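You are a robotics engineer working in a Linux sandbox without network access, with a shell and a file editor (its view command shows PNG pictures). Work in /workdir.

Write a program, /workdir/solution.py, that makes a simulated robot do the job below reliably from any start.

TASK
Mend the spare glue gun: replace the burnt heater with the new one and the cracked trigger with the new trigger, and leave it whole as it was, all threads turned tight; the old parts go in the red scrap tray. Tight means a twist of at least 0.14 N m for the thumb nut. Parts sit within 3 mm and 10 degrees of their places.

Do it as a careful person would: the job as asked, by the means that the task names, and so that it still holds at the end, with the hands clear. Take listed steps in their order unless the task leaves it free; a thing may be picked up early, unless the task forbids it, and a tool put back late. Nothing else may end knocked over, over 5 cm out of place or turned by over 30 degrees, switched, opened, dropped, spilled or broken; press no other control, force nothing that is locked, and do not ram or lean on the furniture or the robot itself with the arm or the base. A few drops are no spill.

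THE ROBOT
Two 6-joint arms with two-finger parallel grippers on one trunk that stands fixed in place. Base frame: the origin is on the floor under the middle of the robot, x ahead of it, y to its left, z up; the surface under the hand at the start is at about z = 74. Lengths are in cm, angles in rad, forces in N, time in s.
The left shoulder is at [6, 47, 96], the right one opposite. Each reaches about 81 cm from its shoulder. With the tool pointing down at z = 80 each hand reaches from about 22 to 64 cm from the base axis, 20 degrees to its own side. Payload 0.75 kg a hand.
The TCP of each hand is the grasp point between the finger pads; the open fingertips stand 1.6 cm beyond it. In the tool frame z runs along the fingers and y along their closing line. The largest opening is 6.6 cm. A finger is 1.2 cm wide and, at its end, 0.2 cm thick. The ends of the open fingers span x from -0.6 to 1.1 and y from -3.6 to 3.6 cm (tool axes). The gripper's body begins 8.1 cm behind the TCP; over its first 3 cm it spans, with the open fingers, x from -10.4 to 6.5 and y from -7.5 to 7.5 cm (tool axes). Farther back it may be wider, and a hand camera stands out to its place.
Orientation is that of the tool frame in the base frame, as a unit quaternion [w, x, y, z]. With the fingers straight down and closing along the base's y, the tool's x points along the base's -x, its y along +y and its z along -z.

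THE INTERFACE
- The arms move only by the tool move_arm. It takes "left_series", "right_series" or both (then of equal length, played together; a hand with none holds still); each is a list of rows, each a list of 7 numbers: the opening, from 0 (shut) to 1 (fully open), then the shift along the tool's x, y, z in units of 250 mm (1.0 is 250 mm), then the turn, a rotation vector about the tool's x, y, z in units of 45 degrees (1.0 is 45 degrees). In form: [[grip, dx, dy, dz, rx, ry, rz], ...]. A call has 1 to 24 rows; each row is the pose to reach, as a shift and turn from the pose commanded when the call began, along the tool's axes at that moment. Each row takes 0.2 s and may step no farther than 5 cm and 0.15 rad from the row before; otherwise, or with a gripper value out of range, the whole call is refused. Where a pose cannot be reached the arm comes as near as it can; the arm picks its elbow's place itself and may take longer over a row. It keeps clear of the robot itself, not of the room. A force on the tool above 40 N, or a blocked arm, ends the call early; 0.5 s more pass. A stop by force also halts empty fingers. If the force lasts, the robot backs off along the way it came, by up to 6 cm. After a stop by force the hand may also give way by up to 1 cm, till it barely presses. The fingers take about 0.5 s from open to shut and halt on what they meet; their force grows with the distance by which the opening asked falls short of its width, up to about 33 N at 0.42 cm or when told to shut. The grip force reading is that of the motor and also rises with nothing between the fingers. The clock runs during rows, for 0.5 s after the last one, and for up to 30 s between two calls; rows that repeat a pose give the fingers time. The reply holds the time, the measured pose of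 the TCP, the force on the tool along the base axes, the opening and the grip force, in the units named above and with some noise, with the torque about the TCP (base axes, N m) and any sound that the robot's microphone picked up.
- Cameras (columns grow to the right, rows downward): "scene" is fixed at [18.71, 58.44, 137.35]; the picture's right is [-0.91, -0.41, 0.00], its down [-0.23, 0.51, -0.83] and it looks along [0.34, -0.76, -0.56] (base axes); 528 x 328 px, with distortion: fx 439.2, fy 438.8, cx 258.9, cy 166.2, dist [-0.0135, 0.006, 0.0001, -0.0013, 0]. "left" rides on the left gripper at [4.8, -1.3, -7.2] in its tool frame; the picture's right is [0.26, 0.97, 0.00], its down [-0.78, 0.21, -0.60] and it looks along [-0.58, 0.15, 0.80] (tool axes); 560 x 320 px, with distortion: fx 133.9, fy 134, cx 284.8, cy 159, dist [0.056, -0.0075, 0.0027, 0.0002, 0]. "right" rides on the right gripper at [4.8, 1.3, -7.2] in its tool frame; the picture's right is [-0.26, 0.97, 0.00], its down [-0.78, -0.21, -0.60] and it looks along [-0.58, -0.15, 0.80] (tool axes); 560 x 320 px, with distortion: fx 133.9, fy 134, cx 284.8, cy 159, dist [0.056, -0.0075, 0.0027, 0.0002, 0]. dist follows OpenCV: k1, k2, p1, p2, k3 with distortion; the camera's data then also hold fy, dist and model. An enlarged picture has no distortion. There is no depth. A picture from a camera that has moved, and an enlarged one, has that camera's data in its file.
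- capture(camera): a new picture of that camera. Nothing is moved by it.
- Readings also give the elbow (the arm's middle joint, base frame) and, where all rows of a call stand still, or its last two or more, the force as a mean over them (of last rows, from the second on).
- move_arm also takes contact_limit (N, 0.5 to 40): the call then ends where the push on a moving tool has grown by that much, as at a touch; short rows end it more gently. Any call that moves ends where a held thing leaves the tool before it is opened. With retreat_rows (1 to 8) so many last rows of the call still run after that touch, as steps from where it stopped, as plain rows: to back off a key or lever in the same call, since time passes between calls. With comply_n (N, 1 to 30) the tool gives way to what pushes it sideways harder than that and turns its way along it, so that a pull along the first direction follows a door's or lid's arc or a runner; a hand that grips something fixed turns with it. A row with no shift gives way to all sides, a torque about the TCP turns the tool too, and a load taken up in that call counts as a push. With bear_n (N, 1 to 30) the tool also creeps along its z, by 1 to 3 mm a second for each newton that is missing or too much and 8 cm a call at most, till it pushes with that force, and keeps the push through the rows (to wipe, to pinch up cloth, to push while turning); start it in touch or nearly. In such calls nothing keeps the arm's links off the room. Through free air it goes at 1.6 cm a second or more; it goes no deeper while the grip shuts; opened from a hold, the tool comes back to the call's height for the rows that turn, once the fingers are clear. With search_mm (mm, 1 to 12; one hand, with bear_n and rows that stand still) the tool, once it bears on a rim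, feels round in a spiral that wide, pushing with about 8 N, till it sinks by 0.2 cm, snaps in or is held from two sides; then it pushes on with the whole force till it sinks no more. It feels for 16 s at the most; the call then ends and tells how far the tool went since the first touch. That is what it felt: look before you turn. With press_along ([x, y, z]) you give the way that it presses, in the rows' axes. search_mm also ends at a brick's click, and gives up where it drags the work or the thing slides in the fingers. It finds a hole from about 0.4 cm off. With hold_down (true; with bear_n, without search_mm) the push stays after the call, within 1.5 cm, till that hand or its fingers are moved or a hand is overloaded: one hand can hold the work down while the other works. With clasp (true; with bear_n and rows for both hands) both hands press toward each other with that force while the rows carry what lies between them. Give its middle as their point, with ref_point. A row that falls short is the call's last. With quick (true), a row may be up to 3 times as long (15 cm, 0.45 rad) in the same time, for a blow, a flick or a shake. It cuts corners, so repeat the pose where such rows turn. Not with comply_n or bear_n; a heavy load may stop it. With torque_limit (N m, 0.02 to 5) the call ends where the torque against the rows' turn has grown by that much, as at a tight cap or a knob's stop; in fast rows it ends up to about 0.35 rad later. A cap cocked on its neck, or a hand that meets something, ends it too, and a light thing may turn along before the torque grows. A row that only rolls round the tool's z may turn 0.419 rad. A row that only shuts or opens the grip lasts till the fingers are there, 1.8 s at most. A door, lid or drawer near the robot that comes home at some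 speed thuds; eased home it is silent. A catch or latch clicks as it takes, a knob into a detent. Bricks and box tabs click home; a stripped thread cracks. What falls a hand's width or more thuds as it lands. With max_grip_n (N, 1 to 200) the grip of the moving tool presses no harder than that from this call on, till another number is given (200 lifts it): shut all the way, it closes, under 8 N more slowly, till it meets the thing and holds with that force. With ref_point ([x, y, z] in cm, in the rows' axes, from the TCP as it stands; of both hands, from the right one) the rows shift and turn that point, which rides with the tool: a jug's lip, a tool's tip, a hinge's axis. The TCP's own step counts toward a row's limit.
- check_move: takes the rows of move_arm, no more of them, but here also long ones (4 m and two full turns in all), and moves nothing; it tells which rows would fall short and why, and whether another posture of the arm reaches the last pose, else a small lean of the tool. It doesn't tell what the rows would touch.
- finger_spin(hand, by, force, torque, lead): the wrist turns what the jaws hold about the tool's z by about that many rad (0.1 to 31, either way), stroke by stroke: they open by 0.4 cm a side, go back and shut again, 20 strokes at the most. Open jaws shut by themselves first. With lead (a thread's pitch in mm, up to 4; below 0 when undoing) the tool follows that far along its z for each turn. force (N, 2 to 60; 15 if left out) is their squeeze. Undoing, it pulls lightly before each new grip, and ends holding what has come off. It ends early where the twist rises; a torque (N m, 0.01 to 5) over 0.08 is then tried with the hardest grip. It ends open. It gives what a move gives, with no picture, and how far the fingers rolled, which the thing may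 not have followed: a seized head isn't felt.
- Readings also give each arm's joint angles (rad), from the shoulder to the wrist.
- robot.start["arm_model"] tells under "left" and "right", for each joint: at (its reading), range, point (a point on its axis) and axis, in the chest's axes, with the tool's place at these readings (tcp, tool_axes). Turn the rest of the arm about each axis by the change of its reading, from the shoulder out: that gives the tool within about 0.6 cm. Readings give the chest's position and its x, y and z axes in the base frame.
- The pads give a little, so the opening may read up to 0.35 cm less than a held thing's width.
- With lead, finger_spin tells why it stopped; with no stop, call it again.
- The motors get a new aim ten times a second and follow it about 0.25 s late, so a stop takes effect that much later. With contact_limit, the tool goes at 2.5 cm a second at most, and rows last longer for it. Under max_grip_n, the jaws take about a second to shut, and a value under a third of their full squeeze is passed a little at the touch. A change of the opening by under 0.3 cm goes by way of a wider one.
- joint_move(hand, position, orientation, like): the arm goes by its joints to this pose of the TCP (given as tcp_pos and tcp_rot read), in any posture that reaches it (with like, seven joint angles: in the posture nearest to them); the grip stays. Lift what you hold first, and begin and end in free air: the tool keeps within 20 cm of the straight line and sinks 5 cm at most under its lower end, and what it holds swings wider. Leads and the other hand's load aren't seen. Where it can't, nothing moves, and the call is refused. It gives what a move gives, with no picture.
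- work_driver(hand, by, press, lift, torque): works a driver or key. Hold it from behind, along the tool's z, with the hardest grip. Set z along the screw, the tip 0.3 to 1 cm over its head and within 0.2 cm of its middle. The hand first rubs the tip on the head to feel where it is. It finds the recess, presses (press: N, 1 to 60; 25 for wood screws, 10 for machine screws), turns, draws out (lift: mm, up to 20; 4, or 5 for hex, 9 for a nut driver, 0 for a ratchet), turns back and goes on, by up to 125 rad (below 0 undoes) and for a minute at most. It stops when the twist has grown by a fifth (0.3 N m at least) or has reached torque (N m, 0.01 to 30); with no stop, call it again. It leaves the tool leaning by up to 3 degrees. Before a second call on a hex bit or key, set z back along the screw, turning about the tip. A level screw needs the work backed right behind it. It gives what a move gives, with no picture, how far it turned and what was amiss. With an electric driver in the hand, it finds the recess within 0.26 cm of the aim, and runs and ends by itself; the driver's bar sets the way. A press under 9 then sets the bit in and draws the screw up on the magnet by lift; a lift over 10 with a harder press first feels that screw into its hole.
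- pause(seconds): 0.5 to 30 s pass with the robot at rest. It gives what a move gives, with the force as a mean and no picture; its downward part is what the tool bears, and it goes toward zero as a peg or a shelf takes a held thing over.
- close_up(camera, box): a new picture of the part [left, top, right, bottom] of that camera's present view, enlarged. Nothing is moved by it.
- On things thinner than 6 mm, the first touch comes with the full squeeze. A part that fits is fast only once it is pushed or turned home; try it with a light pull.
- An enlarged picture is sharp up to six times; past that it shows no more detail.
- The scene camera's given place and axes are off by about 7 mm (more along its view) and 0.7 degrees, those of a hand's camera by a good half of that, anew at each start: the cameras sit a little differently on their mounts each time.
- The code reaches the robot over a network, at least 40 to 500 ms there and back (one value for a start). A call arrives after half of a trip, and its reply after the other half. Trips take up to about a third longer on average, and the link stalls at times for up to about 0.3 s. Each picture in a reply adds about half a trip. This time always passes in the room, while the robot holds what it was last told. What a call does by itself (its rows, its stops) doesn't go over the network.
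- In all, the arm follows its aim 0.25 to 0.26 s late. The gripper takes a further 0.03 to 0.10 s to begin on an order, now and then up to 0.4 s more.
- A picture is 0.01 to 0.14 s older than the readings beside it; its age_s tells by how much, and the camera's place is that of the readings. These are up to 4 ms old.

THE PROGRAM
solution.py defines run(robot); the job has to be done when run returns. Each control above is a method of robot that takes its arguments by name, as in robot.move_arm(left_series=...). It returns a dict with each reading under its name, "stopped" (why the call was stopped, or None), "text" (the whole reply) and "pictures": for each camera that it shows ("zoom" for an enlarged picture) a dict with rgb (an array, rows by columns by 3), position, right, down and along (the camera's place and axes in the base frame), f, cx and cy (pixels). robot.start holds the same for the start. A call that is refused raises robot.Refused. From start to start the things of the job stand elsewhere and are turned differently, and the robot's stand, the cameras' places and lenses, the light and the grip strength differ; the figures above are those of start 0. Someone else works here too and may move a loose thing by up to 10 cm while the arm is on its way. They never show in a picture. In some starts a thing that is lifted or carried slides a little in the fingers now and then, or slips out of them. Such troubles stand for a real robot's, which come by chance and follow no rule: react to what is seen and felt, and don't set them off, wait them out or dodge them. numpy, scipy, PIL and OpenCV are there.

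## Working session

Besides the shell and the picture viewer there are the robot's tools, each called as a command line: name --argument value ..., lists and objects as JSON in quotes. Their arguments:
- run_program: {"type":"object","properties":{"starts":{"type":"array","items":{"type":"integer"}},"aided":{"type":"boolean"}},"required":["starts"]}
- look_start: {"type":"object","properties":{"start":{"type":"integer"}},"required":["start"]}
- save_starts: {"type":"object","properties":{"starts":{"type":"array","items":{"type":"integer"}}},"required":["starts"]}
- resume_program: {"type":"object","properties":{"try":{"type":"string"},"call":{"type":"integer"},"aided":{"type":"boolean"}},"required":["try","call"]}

Start 0 reads:
clock: 0.0
left_tcp_pos: [34.79, 5.42, 98.01]
left_tcp_rot: [-0.005, 0.003, 1.0, 0.008]
left_contact_force: [-0.6, -0.7, 1.0]
left_moment: [0.01, 0.02, -0.02]
left_opening: 6.62
left_gripper_force: 0.1
left_joint angles: [0.965, 0.557, 0.0, 1.025, 0.0, 1.578, 0.96]
left_elbow: [17.85, 29.88, 118.08]
right_tcp_pos: [30.95, -17.03, 107.12]
right_tcp_rot: [-0.004, -0.002, 1.0, -0.006]
right_contact_force: [0.3, -0.2, -0.8]
right_moment: [0.01, 0.03, 0.04]
right_opening: 6.62
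right_gripper_force: 0.1
right_joint angles: [0.876, 0.115, 0.0, 1.389, 0.0, 1.651, 0.873]
right_elbow: [12.21, -39.76, 125.05]
chest position: [-0.0, -0.01, 96.0]
chest axes: [[1.0, 0.0, 0.0], [0.0, 1.0, 0.0], [0.0, 0.0, 1.0]]
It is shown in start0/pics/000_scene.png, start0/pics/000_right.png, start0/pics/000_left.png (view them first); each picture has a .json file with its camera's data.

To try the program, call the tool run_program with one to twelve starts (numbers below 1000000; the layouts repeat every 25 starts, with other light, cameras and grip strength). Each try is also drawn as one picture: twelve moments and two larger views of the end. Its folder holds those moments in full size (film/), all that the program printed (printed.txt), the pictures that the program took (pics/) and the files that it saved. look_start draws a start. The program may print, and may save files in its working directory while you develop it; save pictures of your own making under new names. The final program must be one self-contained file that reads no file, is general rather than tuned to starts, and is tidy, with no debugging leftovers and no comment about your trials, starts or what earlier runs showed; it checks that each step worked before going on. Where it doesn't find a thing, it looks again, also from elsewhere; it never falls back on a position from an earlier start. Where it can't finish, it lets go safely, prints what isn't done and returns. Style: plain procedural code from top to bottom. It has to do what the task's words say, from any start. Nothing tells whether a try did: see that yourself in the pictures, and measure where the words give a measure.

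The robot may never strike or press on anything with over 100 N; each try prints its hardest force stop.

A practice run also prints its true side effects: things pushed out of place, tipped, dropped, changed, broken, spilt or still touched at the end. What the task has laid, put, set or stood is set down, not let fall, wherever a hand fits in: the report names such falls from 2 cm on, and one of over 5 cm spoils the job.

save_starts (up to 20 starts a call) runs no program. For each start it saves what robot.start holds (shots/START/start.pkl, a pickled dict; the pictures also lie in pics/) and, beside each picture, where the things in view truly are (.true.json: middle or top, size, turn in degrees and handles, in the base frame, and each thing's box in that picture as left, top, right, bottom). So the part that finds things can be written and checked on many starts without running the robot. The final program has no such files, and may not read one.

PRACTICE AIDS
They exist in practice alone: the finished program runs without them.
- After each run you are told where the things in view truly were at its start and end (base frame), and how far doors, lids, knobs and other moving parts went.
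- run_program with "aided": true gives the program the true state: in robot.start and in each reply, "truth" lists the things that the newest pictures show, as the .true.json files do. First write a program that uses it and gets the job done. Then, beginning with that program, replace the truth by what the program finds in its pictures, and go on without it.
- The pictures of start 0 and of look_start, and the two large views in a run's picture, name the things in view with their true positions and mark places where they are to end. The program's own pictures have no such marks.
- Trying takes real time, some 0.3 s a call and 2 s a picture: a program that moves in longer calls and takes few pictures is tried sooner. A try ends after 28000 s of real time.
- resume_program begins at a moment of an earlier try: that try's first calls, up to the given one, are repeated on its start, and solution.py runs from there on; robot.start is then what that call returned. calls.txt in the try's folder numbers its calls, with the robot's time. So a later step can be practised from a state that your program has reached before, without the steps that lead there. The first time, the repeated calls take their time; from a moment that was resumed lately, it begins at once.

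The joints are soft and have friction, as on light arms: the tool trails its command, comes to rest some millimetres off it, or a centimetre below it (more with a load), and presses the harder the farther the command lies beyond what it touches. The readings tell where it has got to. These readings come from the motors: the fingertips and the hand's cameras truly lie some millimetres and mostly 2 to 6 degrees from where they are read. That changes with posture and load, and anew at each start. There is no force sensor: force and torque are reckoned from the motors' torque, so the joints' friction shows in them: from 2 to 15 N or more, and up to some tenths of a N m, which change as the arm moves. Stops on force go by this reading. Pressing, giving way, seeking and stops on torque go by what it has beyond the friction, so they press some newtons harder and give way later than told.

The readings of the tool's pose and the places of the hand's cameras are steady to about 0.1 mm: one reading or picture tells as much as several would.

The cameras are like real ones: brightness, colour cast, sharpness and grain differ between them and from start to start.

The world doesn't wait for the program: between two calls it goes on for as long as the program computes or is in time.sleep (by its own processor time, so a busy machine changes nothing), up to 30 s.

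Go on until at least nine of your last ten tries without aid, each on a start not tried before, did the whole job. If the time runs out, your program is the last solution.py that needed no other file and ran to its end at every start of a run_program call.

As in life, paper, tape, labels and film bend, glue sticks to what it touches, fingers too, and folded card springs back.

```bash
cd /workdir; ls -laR . | head -60; cat start0/pics/*.json; nproc; free -g; python3 -V; pip list 2>/dev/null
```

```text
.:
total 16
drwxr-xr-x  4 agent agent 4096 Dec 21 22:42 .
drwxr-xr-x 22 root  root  4096 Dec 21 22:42 ..
drwxr-xr-x  2 agent agent 4096 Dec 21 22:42 pics
drwxr-xr-x  3 agent agent 4096 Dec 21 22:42 start0

./pics:
total 8
drwxr-xr-x 2 agent agent 4096 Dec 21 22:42 .
drwxr-xr-x 4 agent agent 4096 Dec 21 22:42 ..

./start0:
total 12
drwxr-xr-x 3 agent agent 4096 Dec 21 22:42 .
drwxr-xr-x 4 agent agent 4096 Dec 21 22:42 ..
drwxr-xr-x 2 agent agent 4096 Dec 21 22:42 pics

./start0/pics:
total 692
drwxr-xr-x 2 agent agent   4096 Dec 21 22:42 .
drwxr-xr-x 3 agent agent   4096 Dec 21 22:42 ..
-rw-r--r-- 1 agent agent    269 Jan  1  1970 000_left.json
-rw-r--r-- 1 agent agent 227975 Jan  1  1970 000_left.png
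-rw-r--r-- 1 agent agent    273 Jan  1  1970 000_right.json
-rw-r--r-- 1 agent agent 213770 Jan  1  1970 000_right.png
-rw-r--r-- 1 agent agent    274 Jan  1  1970 000_scene.json
-rw-r--r-- 1 agent agent 238736 Jan  1  1970 000_scene.png
{"position": [30.0, 4.01, 105.22], "right": [-0.2516, 0.9677, 0.0173], "down": [0.783, 0.193, 0.5915], "along": [0.5689, 0.1625, -0.8061], "f": 133.9, "cx": 284.8, "cy": 159.0, "fy": 134.0, "dist": [0.056, -0.0075, 0.0027, 0.0002, 0], "model": "radial", "age_s": 0.032}{"position": [26.24, -15.7, 114.39], "right": [0.2525, 0.9675, -0.0136], "down": [0.7818, -0.1958, 0.5919], "along": [0.57, -0.1601, -0.8058], "f": 133.9, "cx": 284.8, "cy": 159.0, "fy": 134.0, "dist": [0.056, -0.0075, 0.0027, 0.0002, 0], "model": "radial", "age_s": 0.036}{"position": [18.71, 58.44, 137.35], "right": [-0.9138, -0.4061, 0.0], "down": [-0.2278, 0.5127, -0.8278], "along": [0.3362, -0.7565, -0.561], "f": 439.2, "cx": 258.9, "cy": 166.2, "fy": 438.8, "dist": [-0.0135, 0.006, 0.0001, -0.0013, 0], "model": "radial", "age_s": 0.045}2
               total        used        free      shared  buff/cache   available
Mem:               3           0           3           0           0           3
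Swap:              0           0           0
Python 3.13.15
```

View /workdir/start0/pics/000_scene.png

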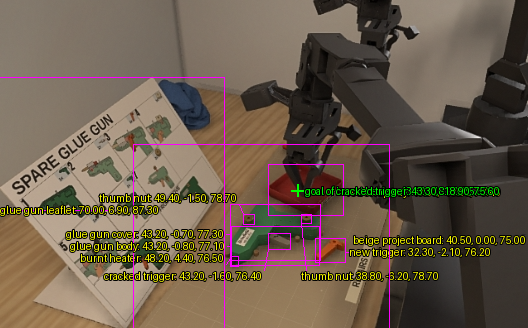

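View /workdir/start0/pics/000_right.png

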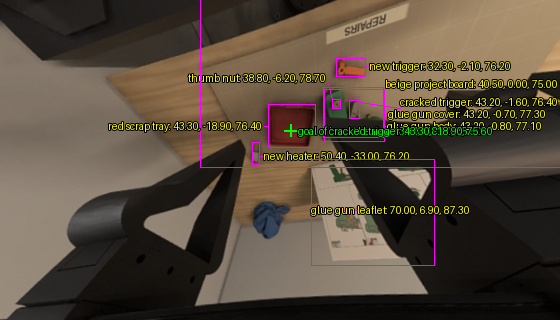

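View /workdir/start0/pics/000_left.png

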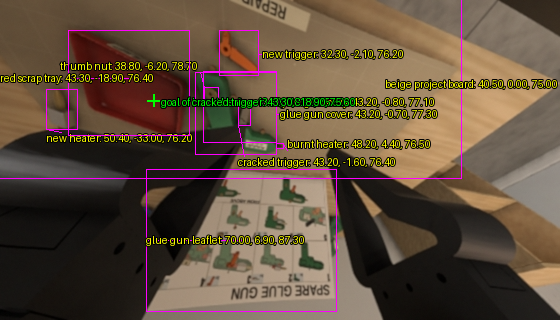

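save_starts --starts '[0,1,2,3,4,5,6,7,8,9,10,11]'

```text
shots/0: start.pkl, pics/000_scene.true.json, pics/000_right.true.json, pics/000_left.true.json
shots/1: start.pkl, pics/000_scene.true.json, pics/000_right.true.json, pics/000_left.true.json
shots/2: start.pkl, pics/000_scene.true.json, pics/000_right.true.json, pics/000_left.true.json
shots/3: start.pkl, pics/000_scene.true.json, pics/000_right.true.json, pics/000_left.true.json
shots/4: start.pkl, pics/000_scene.true.json, pics/000_right.true.json, pics/000_left.true.json
shots/5: start.pkl, pics/000_scene.true.json, pics/000_right.true.json, pics/000_left.true.json
shots/6: start.pkl, pics/000_scene.true.json, pics/000_right.true.json, pics/000_left.true.json
shots/7: start.pkl, pics/000_scene.true.json, pics/000_right.true.json, pics/000_left.true.json
shots/8: start.pkl, pics/000_scene.true.json, pics/000_right.true.json, pics/000_left.true.json
shots/9: start.pkl, pics/000_scene.true.json, pics/000_right.true.json, pics/000_left.true.json
shots/10: start.pkl, pics/000_scene.true.json, pics/000_right.true.json, pics/000_left.true.json
shots/11: start.pkl, pics/000_scene.true.json, pics/000_right.true.json, pics/000_left.true.json
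```

```bash
cd /workdir; ls -R shots/0; cat shots/0/pics/000_scene.true.json; echo; cat shots/0/pics/000_right.true.json; echo; python3 -c "
import pickle
s=pickle.load(open('shots/0/start.pkl','rb'))
for k,v in s.items():
    if k=='pictures':
        for c,p in v.items(): print(c,{a:(b.shape if a=='rgb' else b) for a,b in p.items()})
    else: print(k,repr(v))
import numpy,scipy,cv2,PIL;print(numpy.__version__,scipy.__version__,cv2.__version__,PIL.__version__)
"; python3 -c "import matplotlib" 
```

```text
shots/0:
pics
start.pkl

shots/0/pics:
000_left.json
000_left.png
000_left.true.json
000_right.json
000_right.png
000_right.true.json
000_scene.json
000_scene.png
000_scene.true.json
{"time_s": 0.0, "things": [{"name": "new heater", "centre": [50.4, -33.0, 76.2], "size": [9.4, 2.0, 2.0], "yaw": -21.0, "tilt": 0, "foot_top_z": [75.2, 77.2]}, {"name": "new trigger", "centre": [32.3, -2.1, 76.2], "size": [3.4, 6.2, 2.0], "yaw": 169.0, "tilt": 0, "foot_top_z": [75.2, 77.2], "box": [315, 238, 345, 262]}, {"name": "glue gun cover", "centre": [43.2, -0.7, 77.3], "size": [15.9, 14.3, 1.6], "yaw": -90.0, "tilt": 0, "foot_top_z": [76.5, 78.1], "box": [230, 204, 320, 260]}, {"name": "thumb nut", "centre": [49.4, -1.5, 78.7], "size": [2.0, 2.0, 1.2], "yaw": -90.0, "tilt": 0, "foot_top_z": [78.1, 79.3], "box": [243, 214, 254, 224]}, {"name": "thumb nut", "centre": [38.8, -6.2, 78.7], "size": [2.0, 2.0, 1.2], "yaw": -90.0, "tilt": 0, "foot_top_z": [78.1, 79.3], "box": [301, 214, 311, 223]}, {"name": "burnt heater", "centre": [48.2, 4.4, 76.5], "size": [9.4, 2.0, 2.0], "yaw": -90.0, "tilt": 0, "foot_top_z": [75.5, 77.5], "box": [230, 256, 238, 266]}, {"name": "cracked trigger", "centre": [43.2, -1.6, 76.4], "size": [3.4, 6.2, 2.0], "yaw": -90.0, "tilt": 3, "foot_top_z": [75.3, 77.6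], "box": [268, 233, 290, 249]}, {"name": "red scrap tray", "top": [43.3, -18.9, 75.6], "size": [12.0, 11.4], "yaw": 75.0}, {"name": "beige project board", "centre": [40.5, 0.0, 75.0], "size": [74.0, 32.0, 2.1], "yaw": -90.0, "tilt": 0, "foot_top_z": [74.0, 76.1], "box": [133, 144, 389, 335]}, {"name": "glue gun body", "centre": [43.2, -0.8, 77.1], "size": [15.9, 14.3, 3.8], "yaw": -90.0, "tilt": 0, "foot_top_z": [75.2, 79.0], "box": [231, 226, 319, 265]}, {"name": "red scrap tray", "centre": [43.3, -18.9, 76.4], "size": [13.0, 12.5, 2.5], "yaw": -105.0, "tilt": 0, "foot_top_z": [75.2, 77.7], "box": [268, 164, 343, 215]}, {"name": "glue gun leaflet", "centre": [70.0, 6.9, 87.3], "size": [42.0, 19.3, 26.5], "yaw": -85.0, "tilt": 0, "foot_top_z": [74.0, 100.5], "box": [-1, 77, 224, 331]}]}
{"time_s": 0.0, "things": [{"name": "new heater", "centre": [50.4, -33.0, 76.2], "size": [9.4, 2.0, 2.0], "yaw": -21.0, "tilt": 0, "foot_top_z": [75.2, 77.2], "box": [252, 142, 259, 164]}, {"name": "new trigger", "centre": [32.3, -2.1, 76.2], "size": [3.4, 6.2, 2.0], "yaw": 169.0, "tilt": 0, "foot_top_z": [75.2, 77.2], "box": [336, 58, 365, 76]}, {"name": "glue gun cover", "centre": [43.2, -0.7, 77.3], "size": [15.9, 14.3, 1.6], "yaw": -90.0, "tilt": 0, "foot_top_z": [76.5, 78.1], "box": [324, 89, 384, 141]}, {"name": "thumb nut", "centre": [49.4, -1.5, 78.7], "size": [2.0, 2.0, 1.2], "yaw": -90.0, "tilt": 0, "foot_top_z": [78.1, 79.3]}, {"name": "thumb nut", "centre": [38.8, -6.2, 78.7], "size": [2.0, 2.0, 1.2], "yaw": -90.0, "tilt": 0, "foot_top_z": [78.1, 79.3], "box": [332, 99, 340, 108]}, {"name": "burnt heater", "centre": [48.2, 4.4, 76.5], "size": [9.4, 2.0, 2.0], "yaw": -90.0, "tilt": 0, "foot_top_z": [75.5, 77.5]}, {"name": "cracked trigger", "centre": [43.2, -1.6, 76.4], "size":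 [3.4, 6.2, 2.0], "yaw": -90.0, "tilt": 3, "foot_top_z": [75.3, 77.6], "box": [349, 100, 359, 118]}, {"name": "red scrap tray", "top": [43.3, -18.9, 75.6], "size": [12.0, 11.4], "yaw": 75.0}, {"name": "beige project board", "centre": [40.5, 0.0, 75.0], "size": [74.0, 32.0, 2.1], "yaw": -90.0, "tilt": 0, "foot_top_z": [74.0, 76.1], "box": [200, -3, 580, 167]}, {"name": "glue gun body", "centre": [43.2, -0.8, 77.1], "size": [15.9, 14.3, 3.8], "yaw": -90.0, "tilt": 0, "foot_top_z": [75.2, 79.0], "box": [323, 87, 383, 137]}, {"name": "red scrap tray", "centre": [43.3, -18.9, 76.4], "size": [13.0, 12.5, 2.5], "yaw": -105.0, "tilt": 0, "foot_top_z": [75.2, 77.7], "box": [268, 104, 315, 147]}, {"name": "glue gun leaflet", "centre": [70.0, 6.9, 87.3], "size": [42.0, 19.3, 26.5], "yaw": -85.0, "tilt": 0, "foot_top_z": [74.0, 100.5], "box": [311, 159, 434, 265]}]}
stopped None
text 'clock: 0.0\nleft_tcp_pos: [34.79, 5.42, 98.01]\nleft_tcp_rot: [-0.005, 0.003, 1.0, 0.008]\nleft_contact_force: [-0.6, -0.7, 1.0]\nleft_moment: [0.01, 0.02, -0.02]\nleft_opening: 6.62\nleft_gripper_force: 0.1\nleft_joint angles: [0.965, 0.557, 0.0, 1.025, 0.0, 1.578, 0.96]\nleft_elbow: [17.85, 29.88, 118.08]\nright_tcp_pos: [30.95, -17.03, 107.12]\nright_tcp_rot: [-0.004, -0.002, 1.0, -0.006]\nright_contact_force: [0.3, -0.2, -0.8]\nright_moment: [0.01, 0.03, 0.04]\nright_opening: 6.62\nright_gripper_force: 0.1\nright_joint angles: [0.876, 0.115, 0.0, 1.389, 0.0, 1.651, 0.873]\nright_elbow: [12.21, -39.76, 125.05]\nchest position: [-0.0, -0.01, 96.0]\nchest axes: [[1.0, 0.0, 0.0], [0.0, 1.0, 0.0], [0.0, 0.0, 1.0]]'
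clock 0.0
left_tcp_pos [34.79, 5.42, 98.01]
left_tcp_rot [-0.005, 0.003, 1.0, 0.008]
left_contact_force [-0.6, -0.7, 1.0]
left_moment [0.01, 0.02, -0.02]
left_opening 6.62
left_gripper_force 0.1
left_joint angles [0.965, 0.557, 0.0, 1.025, 0.0, 1.578, 0.96]
left_elbow [17.85, 29.88, 118.08]
right_tcp_pos [30.95, -17.03, 107.12]
right_tcp_rot [-0.004, -0.002, 1.0, -0.006]
right_contact_force [0.3, -0.2, -0.8]
right_moment [0.01, 0.03, 0.04]
right_opening 6.62
right_gripper_force 0.1
right_joint angles [0.876, 0.115, 0.0, 1.389, 0.0, 1.651, 0.873]
right_elbow [12.21, -39.76, 125.05]
chest position [-0.0, -0.01, 96.0]
chest axes [[1.0, 0.0, 0.0], [0.0, 1.0, 0.0], [0.0, 0.0, 1.0]]
scene {'position': array([ 18.71,  58.44, 137.35]), 'right': array([-0.9138, -0.4061,  0.    ]), 'down': array([-0.2278,  0.5127, -0.8278]), 'along': array([ 0.3362, -0.7565, -0.561 ]), 'f': 439.2, 'cx': 258.9, 'cy': 166.2, 'fy': 438.8, 'dist': array([-0.0135,  0.006 ,  0.0001, -0.0013,  0.    ]), 'model': 'radial', 'age_s': 0.045, 'rgb': (328, 528, 3)}
right {'position': array([ 26.24, -15.7 , 114.39]), 'right': array([ 0.2525,  0.9675, -0.0136]), 'down': array([ 0.7818, -0.1958,  0.5919]), 'along': array([ 0.57  , -0.1601, -0.8058]), 'f': 133.9, 'cx': 284.8, 'cy': 159.0, 'fy': 134.0, 'dist': array([ 0.056 , -0.0075,  0.0027,  0.0002,  0.    ]), 'model': 'radial', 'age_s': 0.036, 'rgb': (320, 560, 3)}
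left {'position': array([ 30.  ,   4.01, 105.22]), 'right': array([-0.2516,  0.9677,  0.0173]), 'down': array([0.783 , 0.193 , 0.5915]), 'along': array([ 0.5689,  0.1625, -0.8061]), 'f': 133.9, 'cx': 284.8, 'cy': 159.0, 'fy': 134.0, 'dist': array([ 0.056 , -0.0075,  0.0027,  0.0002,  0.    ]), 'model': 'radial', 'age_s': 0.032, 'rgb': (320, 560, 3)}
arm_model {'left': {'at': [0.96534, 0.55728, 0.0, 1.02451, 0.00035, 1.5783, 0.95958], 'range': [[-3.05433, 3.05433], [-1.81514, 1.22173], [0.0, 0.0], [0.03491, 3.10669], [-3.05433, 3.05433], [-1.8326, 2.19911], [-3.05433, 3.05433]], 'point': [[6.0, 47.0, -4.81], [6.0, 47.0, 0.0], [6.0, 47.0, 0.0], [17.91, 29.8, 22.31], [29.29, 13.35, 22.09], [34.98, 5.13, 21.98], [34.87, 5.29, 11.51]], 'axis': [[0.0, 0.0, -1.0], [0.8222, 0.5691, 0.0], [0.0, 0.0, 0.0], [0.8222, 0.5691, 0.0], [-0.5691, 0.8222, 0.0109], [0.8222, 0.5691, -0.0003], [0.0108, -0.015, 0.9998]], 'slides': [False, False, False, False, False, False, False], 'tcp': [34.77, 5.43, 2.01], 'tool_axes': [[-0.9999, 0.0049, 0.0101], [0.005, 0.9999, 0.015], [-0.01, 0.015, -0.9998]]}, 'right': {'at': [0.87685, 0.11502, 0.0, 1.38998, -0.00035, 1.65161, 0.87284], 'range': [[-3.05433, 3.05433], [-1.81514, 1.22173], [0.0, 0.0], [0.03491, 3.10669], [-3.05433, 3.05433], [-1.8326, 2.19911], [-3.05433, 3.05433]], 'point': [[6.0, -47.0, -4.8], [6.0, -47.0, 0.0], [6.0, -47.0, 0.0], [11.99, -39.81, 29.12], [24.75, -24.47, 30.43], [31.13, -16.8, 31.09], [31.04, -16.92, 20.62]], 'axis': [[0.0, 0.0, 1.0], [-0.7687, 0.6396, 0.0], [0.0, 0.0, 0.0], [-0.7687, 0.6396, 0.0], [0.6383, 0.767, 0.0658], [-0.7687, 0.6397, -0.0004], [-0.0093, -0.0118, -0.9999]], 'slides': [False, False, False, False, False, False, False], 'tcp': [30.95, -17.03, 11.12], 'tool_axes': [[-1.0, -0.0031, 0.0086], [-0.0032, 0.9999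, -0.0118], [-0.0085, -0.0118, -0.9999]]}}
2.3.5 1.16.1 4.12.0 12.3.0Traceback (most recent call last):
  File "<string>", line 1, in <module>
    import matplotlib
ModuleNotFoundError: No module named 'matplotlib'
```

save_starts --starts '[12,13,14,15,16,17,18,19,20,21,22,23,24]'

```text
shots/12: start.pkl, pics/000_scene.true.json, pics/000_right.true.json, pics/000_left.true.json
shots/13: start.pkl, pics/000_scene.true.json, pics/000_right.true.json, pics/000_left.true.json
shots/14: start.pkl, pics/000_scene.true.json, pics/000_right.true.json, pics/000_left.true.json
shots/15: start.pkl, pics/000_scene.true.json, pics/000_right.true.json, pics/000_left.true.json
shots/16: start.pkl, pics/000_scene.true.json, pics/000_right.true.json, pics/000_left.true.json
shots/17: start.pkl, pics/000_scene.true.json, pics/000_right.true.json, pics/000_left.true.json
shots/18: start.pkl, pics/000_scene.true.json, pics/000_right.true.json, pics/000_left.true.json
shots/19: start.pkl, pics/000_scene.true.json, pics/000_right.true.json, pics/000_left.true.json
shots/20: start.pkl, pics/000_scene.true.json, pics/000_right.true.json, pics/000_left.true.json
shots/21: start.pkl, pics/000_scene.true.json, pics/000_right.true.json, pics/000_left.true.json
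shots/22: start.pkl, pics/000_scene.true.json, pics/000_right.true.json, pics/000_left.true.json
shots/23: start.pkl, pics/000_scene.true.json, pics/000_right.true.json, pics/000_left.true.json
shots/24: start.pkl, pics/000_scene.true.json, pics/000_right.true.json, pics/000_left.true.json
```

```bash
cd /workdir; mkdir -p tools view; cat > tools/lay.py <<'E'
import json,pickle,numpy as np,cv2
for s in range(25):
    T={}
    for c in ['scene','right','left']:
        for t in json.load(open(f'shots/{s}/pics/000_{c}.true.json'))['things']:
            if 'centre' in t:
                k=(t['name'],tuple(t['centre']))
                T.setdefault(k,[t,''])
                if 'box' in t: T[k][1]+=c[0]
    st=pickle.load(open(f'shots/{s}/start.pkl','rb'))
    print('---',s,'L',st['left_tcp_pos'],'R',st['right_tcp_pos'],'cam',st['pictures']['scene']['position'],st['pictures']['scene']['f'],st['pictures']['left']['f'],st['chest position'])
    for k in sorted(T):
        t,v=T[k]
        print('   ',t['name'][:18].ljust(18),t['centre'],t['size'],t['yaw'],v)
E
python3 tools/lay.py | head -130
```

```text
--- 0 L [34.79, 5.42, 98.01] R [30.95, -17.03, 107.12] cam [ 18.71  58.44 137.35] 439.2 133.9 [-0.0, -0.01, 96.0]
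    beige project boar [40.5, 0.0, 75.0] [74.0, 32.0, 2.1] -90.0 srl
    burnt heater       [48.2, 4.4, 76.5] [9.4, 2.0, 2.0] -90.0 sl
    cracked trigger    [43.2, -1.6, 76.4] [3.4, 6.2, 2.0] -90.0 srl
    glue gun body      [43.2, -0.8, 77.1] [15.9, 14.3, 3.8] -90.0 srl
    glue gun cover     [43.2, -0.7, 77.3] [15.9, 14.3, 1.6] -90.0 srl
    glue gun leaflet   [70.0, 6.9, 87.3] [42.0, 19.3, 26.5] -85.0 srl
    new heater         [50.4, -33.0, 76.2] [9.4, 2.0, 2.0] -21.0 rl
    new trigger        [32.3, -2.1, 76.2] [3.4, 6.2, 2.0] 169.0 srl
    red scrap tray     [43.3, -18.9, 76.4] [13.0, 12.5, 2.5] -105.0 srl
    thumb nut          [38.8, -6.2, 78.7] [2.0, 2.0, 1.2] -90.0 srl
    thumb nut          [49.4, -1.5, 78.7] [2.0, 2.0, 1.2] -90.0 s
--- 1 L [28.09, 6.69, 108.12] R [35.51, -21.8, 98.16] cam [ 20.13  -1.41 169.69] 391.0 133.9 [0.01, 0.01, 96.01]
    beige project boar [40.5, 0.0, 75.0] [74.0, 32.0, 2.1] -90.0 srl
    burnt heater       [48.2, 4.4, 76.5] [9.4, 2.0, 2.0] -90.0 s
    cracked trigger    [43.2, -1.6, 76.4] [3.4, 6.2, 2.0] -90.0 srl
    glue gun body      [43.2, -0.8, 77.1] [15.9, 14.3, 3.8] -90.0 srl
    glue gun cover     [43.2, -0.7, 77.3] [15.9, 14.3, 1.6] -90.0 srl
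    new heater         [52.1, -20.8, 76.2] [9.4, 2.0, 2.0] 36.0 srl
    new trigger        [54.4, -2.9, 76.2] [3.4, 6.2, 2.0] -179.0 sl
    red scrap tray     [36.5, -22.9, 76.4] [13.0, 12.5, 2.5] -26.0 srl
    thumb nut          [38.8, -6.2, 78.7] [2.0, 2.0, 1.2] -90.0 srl
    thumb nut          [49.4, -1.5, 78.7] [2.0, 2.0, 1.2] -90.0 sl
--- 2 L [34.32, 8.1, 101.67] R [34.98, -22.83, 107.27] cam [ 22.63   0.62 168.62] 392.8 133.9 [0.01, 0.01, 96.01]
    beige project boar [40.5, 0.0, 75.0] [74.0, 32.0, 2.1] -90.0 srl
    burnt heater       [48.2, 4.4, 76.5] [9.4, 2.0, 2.0] -90.0 sl
    cracked trigger    [43.2, -1.6, 76.4] [3.4, 6.2, 2.0] -90.0 srl
    glue gun body      [43.3, -0.7, 77.1] [15.9, 14.3, 3.8] -90.0 srl
    glue gun cover     [43.3, -0.7, 77.3] [15.9, 14.3, 1.6] -90.0 srl
    glue gun leaflet   [71.2, -6.6, 87.3] [42.0, 19.3, 26.5] -89.0 srl
    new heater         [52.5, -28.1, 76.2] [9.4, 2.0, 2.0] 6.0 srl
    new trigger        [49.5, -35.3, 76.2] [3.4, 6.2, 2.0] -57.0 srl
    red scrap tray     [36.0, -18.8, 76.4] [13.0, 12.5, 2.5] -23.0 srl
    thumb nut          [38.8, -6.2, 78.7] [2.0, 2.0, 1.2] -90.0 srl
    thumb nut          [49.4, -1.5, 78.7] [2.0, 2.0, 1.2] -90.0 srl
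--- 3 L [34.76, 5.52, 101.21] R [36.67, -20.04, 102.8] cam [  7.21 -25.44 167.85] 365.8 133.9 [0.01, -0.01, 96.01]
    beige project boar [40.5, 0.0, 75.0] [74.0, 32.0, 2.1] -90.0 srl
    burnt heater       [48.2, 4.4, 76.5] [9.4, 2.0, 2.0] -90.0 l
    cracked trigger    [43.2, -1.6, 76.4] [3.4, 6.2, 2.0] -90.0 srl
    glue gun body      [43.3, -0.7, 77.1] [15.9, 14.3, 3.8] -90.0 srl
    glue gun cover     [43.3, -0.7, 77.3] [15.9, 14.3, 1.6] -90.0 srl
    glue gun leaflet   [71.9, 3.8, 87.3] [42.0, 19.3, 26.5] -82.0 srl
    new heater         [31.4, -11.2, 76.2] [9.4, 2.0, 2.0] 89.0 srl
    new trigger        [53.2, -18.2, 76.2] [3.4, 6.2, 2.0] 135.0 rl
    red scrap tray     [33.5, -28.5, 76.4] [13.0, 12.5, 2.5] -90.0 srl
    thumb nut          [38.8, -6.2, 78.7] [2.0, 2.0, 1.2] -90.0 srl
    thumb nut          [49.4, -1.5, 78.7] [2.0, 2.0, 1.2] -90.0 sl
--- 4 L [35.22, 1.21, 100.01] R [46.99, -36.04, 101.01] cam [ 30.69  63.4  111.26] 439.2 133.9 [-0.01, -0.0, 96.02]
    beige project boar [40.5, -5.0, 75.0] [74.0, 32.0, 2.1] -90.0 srl
    burnt heater       [48.2, -0.6, 76.5] [9.4, 2.0, 2.0] -90.0 sl
    cracked trigger    [43.2, -6.6, 76.4] [3.4, 6.2, 2.0] -90.0 srl
    glue gun body      [43.2, -5.8, 77.1] [15.9, 14.3, 3.8] -90.0 srl
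    glue gun cover     [43.2, -5.7, 77.3] [15.9, 14.3, 1.6] -90.0 srl
    glue gun leaflet   [72.5, -7.0, 87.3] [42.0, 19.3, 26.5] -98.0 srl
    new heater         [47.4, -28.4, 76.2] [9.4, 2.0, 2.0] -101.0 srl
    new trigger        [48.1, -39.6, 76.2] [3.4, 6.2, 2.0] 5.0 srl
    red scrap tray     [36.3, -29.5, 76.4] [13.0, 12.5, 2.5] -101.0 srl
    thumb nut          [38.8, -11.2, 78.7] [2.0, 2.0, 1.2] -90.0 sl
    thumb nut          [49.4, -6.5, 78.7] [2.0, 2.0, 1.2] -90.0 srl
--- 5 L [28.71, 2.69, 103.79] R [41.19, -26.07, 101.92] cam [ 29.59  -5.   168.41] 378.2 133.9 [-0.01, -0.0, 96.01]
    beige project boar [45.5, -5.0, 75.0] [74.0, 32.0, 2.1] -90.0 srl
    burnt heater       [53.2, -0.6, 76.5] [9.4, 2.0, 2.0] -90.0 s
    cracked trigger    [48.2, -6.6, 76.4] [3.4, 6.2, 2.0] -90.0 srl
    glue gun body      [48.2, -5.8, 77.1] [15.9, 14.3, 3.8] -90.0 srl
    glue gun cover     [48.2, -5.7, 77.3] [15.9, 14.3, 1.6] -90.0 srl
    new heater         [60.0, -25.2, 76.2] [9.4, 2.0, 2.0] 92.0 sr
    new trigger        [48.9, -19.0, 76.2] [3.4, 6.2, 2.0] -29.0 sr
    red scrap tray     [36.4, -24.0, 76.4] [13.0, 12.5, 2.5] -94.0 srl
    thumb nut          [43.8, -11.2, 78.7] [2.0, 2.0, 1.2] -90.0 sr
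    thumb nut          [54.4, -6.5, 78.7] [2.0, 2.0, 1.2] -90.0 srl
--- 6 L [35.17, 0.18, 95.89] R [34.25, -23.92, 105.48] cam [ 36.58  45.08 145.86] 439.2 133.9 [0.01, 0.0, 96.0]
    beige project boar [40.5, -5.0, 75.0] [74.0, 32.0, 2.1] -90.0 srl
    burnt heater       [48.2, -0.6, 76.5] [9.4, 2.0, 2.0] -90.0 sl
    cracked trigger    [43.2, -6.6, 76.4] [3.4, 6.2, 2.0] -90.0 srl
    glue gun body      [43.3, -5.7, 77.1] [15.9, 14.3, 3.8] -90.0 srl
    glue gun cover     [43.3, -5.7, 77.3] [15.9, 14.3, 1.6] -90.0 srl
    glue gun leaflet   [73.0, -9.1, 87.3] [42.0, 19.3, 26.5] -99.0 srl
    new heater         [46.5, -30.7, 76.2] [9.4, 2.0, 2.0] -175.0 srl
    new trigger        [46.5, -19.9, 76.2] [3.4, 6.2, 2.0] -72.0 srl
    red scrap tray     [33.5, -33.5, 76.4] [13.0, 12.5, 2.5] -90.0 srl
    thumb nut          [38.8, -11.2, 78.7] [2.0, 2.0, 1.2] -90.0 srl
    thumb nut          [49.4, -6.5, 78.7] [2.0, 2.0, 1.2] -90.0 sl
--- 7 L [34.9, 4.36, 100.56] R [40.95, -23.11, 98.94] cam [ 16.96  63.18 121.06] 439.2 133.9 [0.01, 0.0, 96.0]
    beige project boar [40.5, 0.0, 75.0] [74.0, 32.0, 2.1] -90.0 srl
    burnt heater       [48.2, 4.4, 76.5] [9.4, 2.0, 2.0] -90.0 sl
    cracked trigger    [43.2, -1.6, 76.4] [3.4, 6.2, 2.0] -90.0 srl
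    glue gun body      [43.2, -0.8, 77.1] [15.9, 14.3, 3.8] -90.0 srl
    glue gun cover     [43.2, -0.7, 77.3] [15.9, 14.3, 1.6] -90.0 srl
    glue gun leaflet   [70.9, 4.5, 87.3] [42.0, 19.3, 26.5] -82.0 srl
    new heater         [51.9, -22.7, 76.2] [9.4, 2.0, 2.0] 51.0 sr
    new trigger        [36.7, -14.9, 76.2] [3.4, 6.2, 2.0] -34.0 srl
    red scrap tray     [33.5, -28.5, 76.4] [13.0, 12.5, 2.5] -90.0 srl
    thumb nut          [38.8, -6.2, 78.7] [2.0, 2.0, 1.2] -90.0 srl
    thumb nut          [49.4, -1.5, 78.7] [2.0, 2.0, 1.2] -90.0 srl
--- 8 L [33.97, 9.29, 101.56] R [43.2, -33.81, 104.29] cam [ 20.8   -8.07 171.86] 407.7 133.9 [-0.0, 0.01, 95.97]
    beige project boar [40.5, 0.0, 75.0] [74.0, 32.0, 2.1] -90.0 srl
    burnt heater       [48.2, 4.4, 76.5] [9.4, 2.0, 2.0] -90.0 sl
    cracked trigger    [43.2, -1.6, 76.4] [3.4, 6.2, 2.0] -90.0 srl
    glue gun body      [43.2, -0.8, 77.1] [15.9, 14.3, 3.8] -90.0 srl
    glue gun cover     [43.2, -0.7, 77.3] [15.9, 14.3, 1.6] -90.0 srl
    glue gun leaflet   [72.4, 0.6, 87.3] [42.0, 19.3, 26.5] -89.0 srl
    new heater         [37.1, -14.4, 76.2] [9.4, 2.0, 2.0] 45.0 srl
    new trigger        [58.3, -28.0, 75.5] [3.4, 6.2, 2.0] -91.0 srl
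    red scrap tray     [33.5, -28.5, 76.4] [13.0, 12.5, 2.5] -90.0 srl
    thumb nut          [38.8, -6.2, 78.7] [2.0, 2.0, 1.2] -90.0 sl
    thumb nut          [49.4, -1.5, 78.7] [2.0, 2.0, 1.2] -90.0 sr
--- 9 L [34.85, 23.07, 106.71] R [33.14, -11.98, 99.64] cam [ 17.98  -6.19 166.7 ] 394.8 133.9 [-0.01, 0.0, 96.0]
    beige project boar [35.7, 7.4, 75.0] [74.0, 32.0, 2.1] -45.0 srl
    burnt heater       [38.0, 16.0, 76.5] [9.4, 2.0, 2.0] -45.0 srl
    cracked trigger    [38.8, 8.2, 76.4] [3.4, 6.2, 2.0] -45.0 srl
    glue gun body      [38.2, 8.8, 77.1] [15.9, 14.3, 3.8] -45.0 srl
    glue gun cover     [38.2, 8.8, 77.3] [15.9, 14.3, 1.6] -45.0 srl
    glue gun leaflet   [64.6, 21.1, 87.3] [42.0, 19.3, 26.5] -43.0 srl
    new heater         [52.5, 3.2, 76.2] [9.4, 2.0, 2.0] 115.0 sl
    new trigger        [45.4, -4.2, 76.2] [3.4, 6.2, 2.0] -157.0 srl
    red scrap tray     [61.6, -9.8, 76.4] [13.0, 12.5, 2.5] -76.0 srl
    thumb nut          [38.9, 1.8, 78.7] [2.0, 2.0, 1.2] -45.0 srl
    thumb nut          [43.1, 12.7, 78.7] [2.0, 2.0, 1.2] -45.0 srl
--- 10 L [33.86, 9.91, 104.4] R [38.61, -24.67, 99.74] cam [  8.74  -2.54 167.58] 437.8 133.9 [0.0, 0.02, 96.01]
    beige project boar [40.5, 0.0, 75.0] [74.0, 32.0, 2.1] -90.0 srl
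    burnt heater       [48.2, 4.4, 76.5] [9.4, 2.0, 2.0] -90.0 l
    cracked trigger    [43.2, -1.6, 76.4] [3.4, 6.2, 2.0] -90.0 srl
    glue gun body      [43.2, -0.8, 77.1] [15.9, 14.3, 3.8] -90.0 srl
    glue gun cover     [43.2, -0.7, 77.3] [15.9, 14.3, 1.6] -90.0 srl
    glue gun leaflet   [72.3, -0.8, 87.3] [42.0, 19.3, 26.5] -91.0 srl
    new heater         [52.4, -20.0, 76.2] [9.4, 2.0, 2.0] 34.0 srl
    new trigger        [31.5, -13.7, 76.2] [3.4, 6.2, 2.0] -100.0 srl
    red scrap tray     [33.5, -28.5, 76.4] [13.0, 12.5, 2.5] -90.0 srl
    thumb nut          [38.8, -6.2, 78.7] [2.0, 2.0, 1.2] -90.0 srl
    thumb nut          [49.4, -1.5, 78.7] [2.0, 2.0, 1.2] -90.0 sr
```

```bash
cd /workdir; python3 -c "
import pickle,numpy as np,cv2
ims=[pickle.load(open(f'shots/{s}/start.pkl','rb'))['pictures']['scene']['rgb'] for s in range(12)]
print([i.shape for i in ims])
g=np.vstack([np.hstack(ims[r*3:r*3+3]) for r in range(4)])
cv2.imwrite('view/scenes.png',g[:,:,::-1])
"
```

```text
[(328, 528, 3), (328, 528, 3), (328, 528, 3), (328, 528, 3), (328, 528, 3), (328, 528, 3), (328, 528, 3), (328, 528, 3), (328, 528, 3), (328, 528, 3), (328, 528, 3), (328, 528, 3)]
```

View /workdir/view/scenes.png

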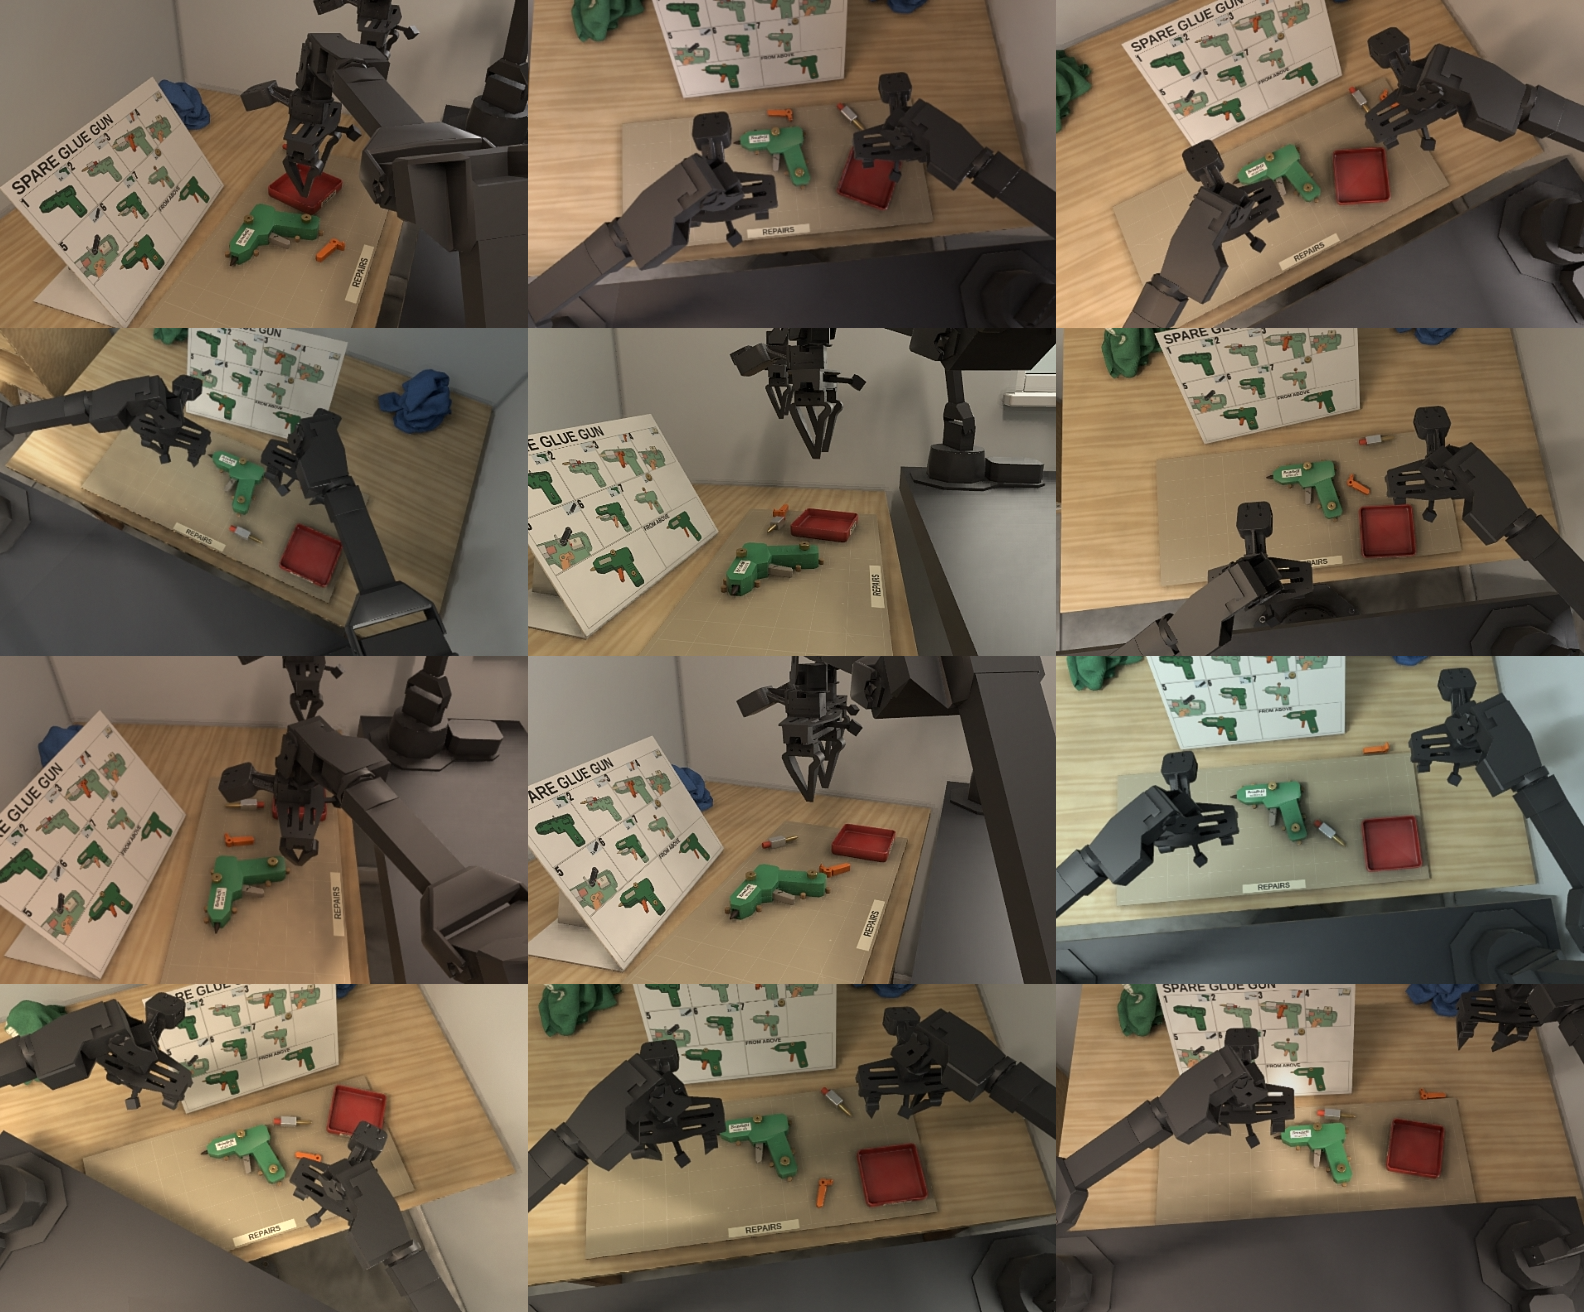

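```bash
cd /workdir; cat > tools/lay2.py <<'E'
import json,pickle,numpy as np,cv2
def truth(s):
    T={}
    for c in ['scene','right','left']:
        for t in json.load(open(f'shots/{s}/pics/000_{c}.true.json'))['things']:
            if 'centre' in t: T[t['name']]=t
    return T
if __name__=='__main__':
  for s in range(25):
    T=truth(s)
    f=lambda n:(f"{T[n]['centre'][0]:.1f},{T[n]['centre'][1]:.1f},{T[n]['centre'][2]:.1f}/{T[n]['yaw']:.0f}" if n in T else '-')
    st=pickle.load(open(f'shots/{s}/start.pkl','rb'))
    print(s,'body',f('glue gun body'),'H',f('new heater'),'T',f('new trigger'),'tray',f('red scrap tray'),'leaf',f('glue gun leaflet'),'cam',st['pictures']['scene']['position'].round(0), set(T)-{'glue gun body','new heater','new trigger','red scrap tray','glue gun leaflet','thumb nut','glue gun cover','burnt heater','cracked trigger','beige project board'} or '')
E
python3 tools/lay2.py
cat > solution.py <<'E'
import numpy as np, pickle
def run(robot):
    r=robot.close_up(camera='scene',box=[0,70,230,328])
    print(r['text']); print({k:(v.shape if k=='rgb' else v) for k,v in r['pictures']['zoom'].items()})
    for b in ([20,110,120,200],[70,100,170,190],[30,200,130,290],[80,170,180,260],[130,90,230,230],[215,190,355,277]):
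        r=robot.close_up(camera='scene',box=b)
    r=robot.close_up(camera='left',box=[140,160,340,310])
    print({k:(v.shape if k=='rgb' else v) for k,v in r['pictures']['zoom'].items()})
    r=robot.capture(camera='left')
    print(r['text'], r.keys())
E
```

```text
0 body 43.2,-0.8,77.1/-90 H 50.4,-33.0,76.2/-21 T 32.3,-2.1,76.2/169 tray 43.3,-18.9,76.4/-105 leaf 70.0,6.9,87.3/-85 cam [ 19.  58. 137.] 
1 body 43.2,-0.8,77.1/-90 H 52.1,-20.8,76.2/36 T 54.4,-2.9,76.2/-179 tray 36.5,-22.9,76.4/-26 leaf - cam [ 20.  -1. 170.] 
2 body 43.3,-0.7,77.1/-90 H 52.5,-28.1,76.2/6 T 49.5,-35.3,76.2/-57 tray 36.0,-18.8,76.4/-23 leaf 71.2,-6.6,87.3/-89 cam [ 23.   1. 169.] 
3 body 43.3,-0.7,77.1/-90 H 31.4,-11.2,76.2/89 T 53.2,-18.2,76.2/135 tray 33.5,-28.5,76.4/-90 leaf 71.9,3.8,87.3/-82 cam [  7. -25. 168.] 
4 body 43.2,-5.8,77.1/-90 H 47.4,-28.4,76.2/-101 T 48.1,-39.6,76.2/5 tray 36.3,-29.5,76.4/-101 leaf 72.5,-7.0,87.3/-98 cam [ 31.  63. 111.] 
5 body 48.2,-5.8,77.1/-90 H 60.0,-25.2,76.2/92 T 48.9,-19.0,76.2/-29 tray 36.4,-24.0,76.4/-94 leaf - cam [ 30.  -5. 168.] 
6 body 43.3,-5.7,77.1/-90 H 46.5,-30.7,76.2/-175 T 46.5,-19.9,76.2/-72 tray 33.5,-33.5,76.4/-90 leaf 73.0,-9.1,87.3/-99 cam [ 37.  45. 146.] 
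7 body 43.2,-0.8,77.1/-90 H 51.9,-22.7,76.2/51 T 36.7,-14.9,76.2/-34 tray 33.5,-28.5,76.4/-90 leaf 70.9,4.5,87.3/-82 cam [ 17.  63. 121.] 
8 body 43.2,-0.8,77.1/-90 H 37.1,-14.4,76.2/45 T 58.3,-28.0,75.5/-91 tray 33.5,-28.5,76.4/-90 leaf 72.4,0.6,87.3/-89 cam [ 21.  -8. 172.] 
9 body 38.2,8.8,77.1/-45 H 52.5,3.2,76.2/115 T 45.4,-4.2,76.2/-157 tray 61.6,-9.8,76.4/-76 leaf 64.6,21.1,87.3/-43 cam [ 18.  -6. 167.] 
10 body 43.2,-0.8,77.1/-90 H 52.4,-20.0,76.2/34 T 31.5,-13.7,76.2/-100 tray 33.5,-28.5,76.4/-90 leaf 72.3,-0.8,87.3/-91 cam [  9.  -3. 168.] 
11 body 33.2,-5.8,77.1/-90 H 43.4,-11.5,76.2/80 T 48.1,-36.4,75.0/6 tray 33.2,-29.4,76.4/166 leaf 59.8,4.8,87.3/-91 cam [  1.  -4. 172.] 
12 body 43.2,-0.8,77.1/-90 H 46.3,-21.3,76.2/-109 T 57.9,-29.2,75.6/-172 tray 32.8,-24.1,76.4/-100 leaf 72.1,0.2,87.3/-81 cam [ 22.  -5. 168.] 
13 body 43.2,-0.8,77.1/-90 H 32.5,-11.4,76.2/-83 T 54.3,5.6,76.2/-175 tray 33.5,-28.5,76.4/-90 leaf 71.9,-2.9,87.3/-88 cam [ 23. -28. 172.] 
14 body 38.2,-0.8,77.1/-90 H 45.8,-34.3,76.2/179 T 49.6,-27.8,76.2/-171 tray 34.1,-19.6,76.4/-75 leaf 66.1,-5.8,87.3/-99 cam [ 16. -14. 171.] 
15 body 43.3,-0.7,77.1/-90 H 50.0,-15.6,76.2/-105 T 30.6,-17.2,76.2/108 tray 33.5,-28.5,76.4/-90 leaf - cam [  9. -15. 163.] 
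16 body 43.2,-0.8,77.1/-90 H 53.8,-21.0,76.2/-64 T 50.2,-31.7,76.2/-96 tray 33.5,-28.5,76.4/-90 leaf 70.9,1.4,87.3/-83 cam [ 16.  -3. 168.] 
17 body 43.2,-5.8,77.1/-90 H 42.8,-17.3,76.2/1 T 50.7,-26.9,76.2/-115 tray 33.5,-33.5,76.4/-90 leaf - cam [ 19.  83. 146.] 
18 body 43.2,-0.8,77.1/-90 H 53.3,-33.3,76.2/-170 T 46.7,-27.4,76.2/85 tray 33.5,-28.5,76.4/-90 leaf 70.5,7.0,87.3/-84 cam [-21.  48. 105.] 
19 body 43.2,-0.8,77.1/-90 H 44.3,-30.9,76.2/107 T 48.0,-14.0,76.2/176 tray 33.5,-28.5,76.4/-90 leaf 72.6,-6.4,87.3/-89 cam [ 22.   4. 168.] 
20 body 43.2,-0.8,77.1/-90 H 59.4,-29.0,75.4/138 T 48.2,-13.7,76.2/-55 tray 33.5,-28.5,76.4/-90 leaf - cam [  7.  -4. 169.] 
21 body 43.2,-0.8,77.1/-90 H 29.6,-7.4,76.2/-115 T 42.8,-15.6,76.2/11 tray 33.5,-28.5,76.4/-90 leaf 72.8,-5.6,87.3/-85 cam [-15.  38. 134.] 
22 body 43.2,-0.8,77.1/-90 H 33.2,-12.3,76.2/178 T 49.5,-28.1,76.2/82 tray 33.5,-28.5,76.4/-90 leaf 71.6,-5.6,87.3/-85 cam [-21.  42. 107.] 
23 body 43.2,-0.8,77.1/-90 H 51.0,-30.6,76.2/81 T 41.9,-13.8,76.2/85 tray 33.5,-28.5,76.4/-90 leaf 70.3,-3.8,87.3/-88 cam [ 22.  -1. 169.] 
24 body 43.3,-0.7,77.1/-90 H 52.9,-20.2,76.2/-100 T 31.3,-10.5,76.2/-67 tray 33.5,-28.5,76.4/-90 leaf 68.8,-10.8,87.3/-91 cam [ 17.  -6. 165.] 
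```

run_program --starts '[0]'

```text
start 0: the program ran to its end; ended at 1 s after 9 calls; force stops 0; side effects: none; picture: runs/003_start0/film.png
truly, at the start (base frame, cm): new heater middle [50.4, -33.0, 76.2], turned -21.0 degrees; new trigger middle [32.3, -2.1, 76.2], turned 169.0 degrees; glue gun cover middle [43.2, -0.7, 77.3], turned -90.0 degrees; thumb nut middle [49.4, -1.5, 78.7], turned -90.0 degrees; thumb nut middle [38.8, -6.2, 78.7], turned -90.0 degrees; burnt heater middle [48.2, 4.4, 76.5], turned -90.0 degrees; cracked trigger middle [43.2, -1.6, 76.4], turned -90.0 degrees; red scrap tray top [43.3, -18.9, 75.6], turned 75.0 degrees; beige project board middle [40.5, 0.0, 75.0], turned -90.0 degrees; glue gun body middle [43.2, -0.8, 77.1], turned -90.0 degrees; red scrap tray middle [43.3, -18.9, 76.4], turned -105.0 degrees; glue gun leaflet middle [70.0, 6.9, 87.3], turned -85.0 degrees
truly, at the end (base frame, cm): new heater middle [50.4, -33.0, 76.2], turned -21.0 degrees; new trigger middle [32.3, -2.1, 76.2], turned 169.0 degrees; glue gun cover middle [43.2, -0.7, 77.3], turned -90.0 degrees; thumb nut middle [49.4, -1.5, 78.7], turned -90.0 degrees; thumb nut middle [38.8, -6.2, 78.7], turned -90.0 degrees; burnt heater middle [48.2, 4.4, 76.5], turned -90.0 degrees; cracked trigger middle [43.2, -1.6, 76.4], turned -90.0 degrees; red scrap tray top [43.3, -18.9, 75.6], turned 75.0 degrees; beige project board middle [40.5, 0.0, 75.0], turned -90.0 degrees; glue gun body middle [43.2, -0.8, 77.1], turned -90.0 degrees; red scrap tray middle [43.3, -18.9, 76.4], turned -105.0 degrees; glue gun leaflet middle [70.0, 6.9, 87.3], turned -85.0 degrees
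1.27 times; it has an f, cx and cy of its own
{'position': array([ 18.71,  58.44, 137.35]), 'right': array([-0.9138, -0.4061,  0.    ]), 'down': array([-0.2278,  0.5127, -0.8278]), 'along': array([ 0.3362, -0.7565, -0.561 ]), 'f': 556.6, 'cx': 345.1, 'cy': 122.3, 'age_s': 0.059, 'rgb': (328, 528, 3)}
{'position': array([ 30.04,   4.03, 105.08]), 'right': array([-0.2516,  0.9677,  0.0171]), 'down': array([0.782 , 0.1929, 0.5927]), 'along': array([ 0.5703,  0.1626, -0.8052]), 'f': 302.4, 'cx': 373.8, 'cy': -1.5, 'age_s': 0.051, 'rgb': (318, 560, 3)}
taken dict_keys(['stopped', 'text', 'taken', 'pictures'])
```

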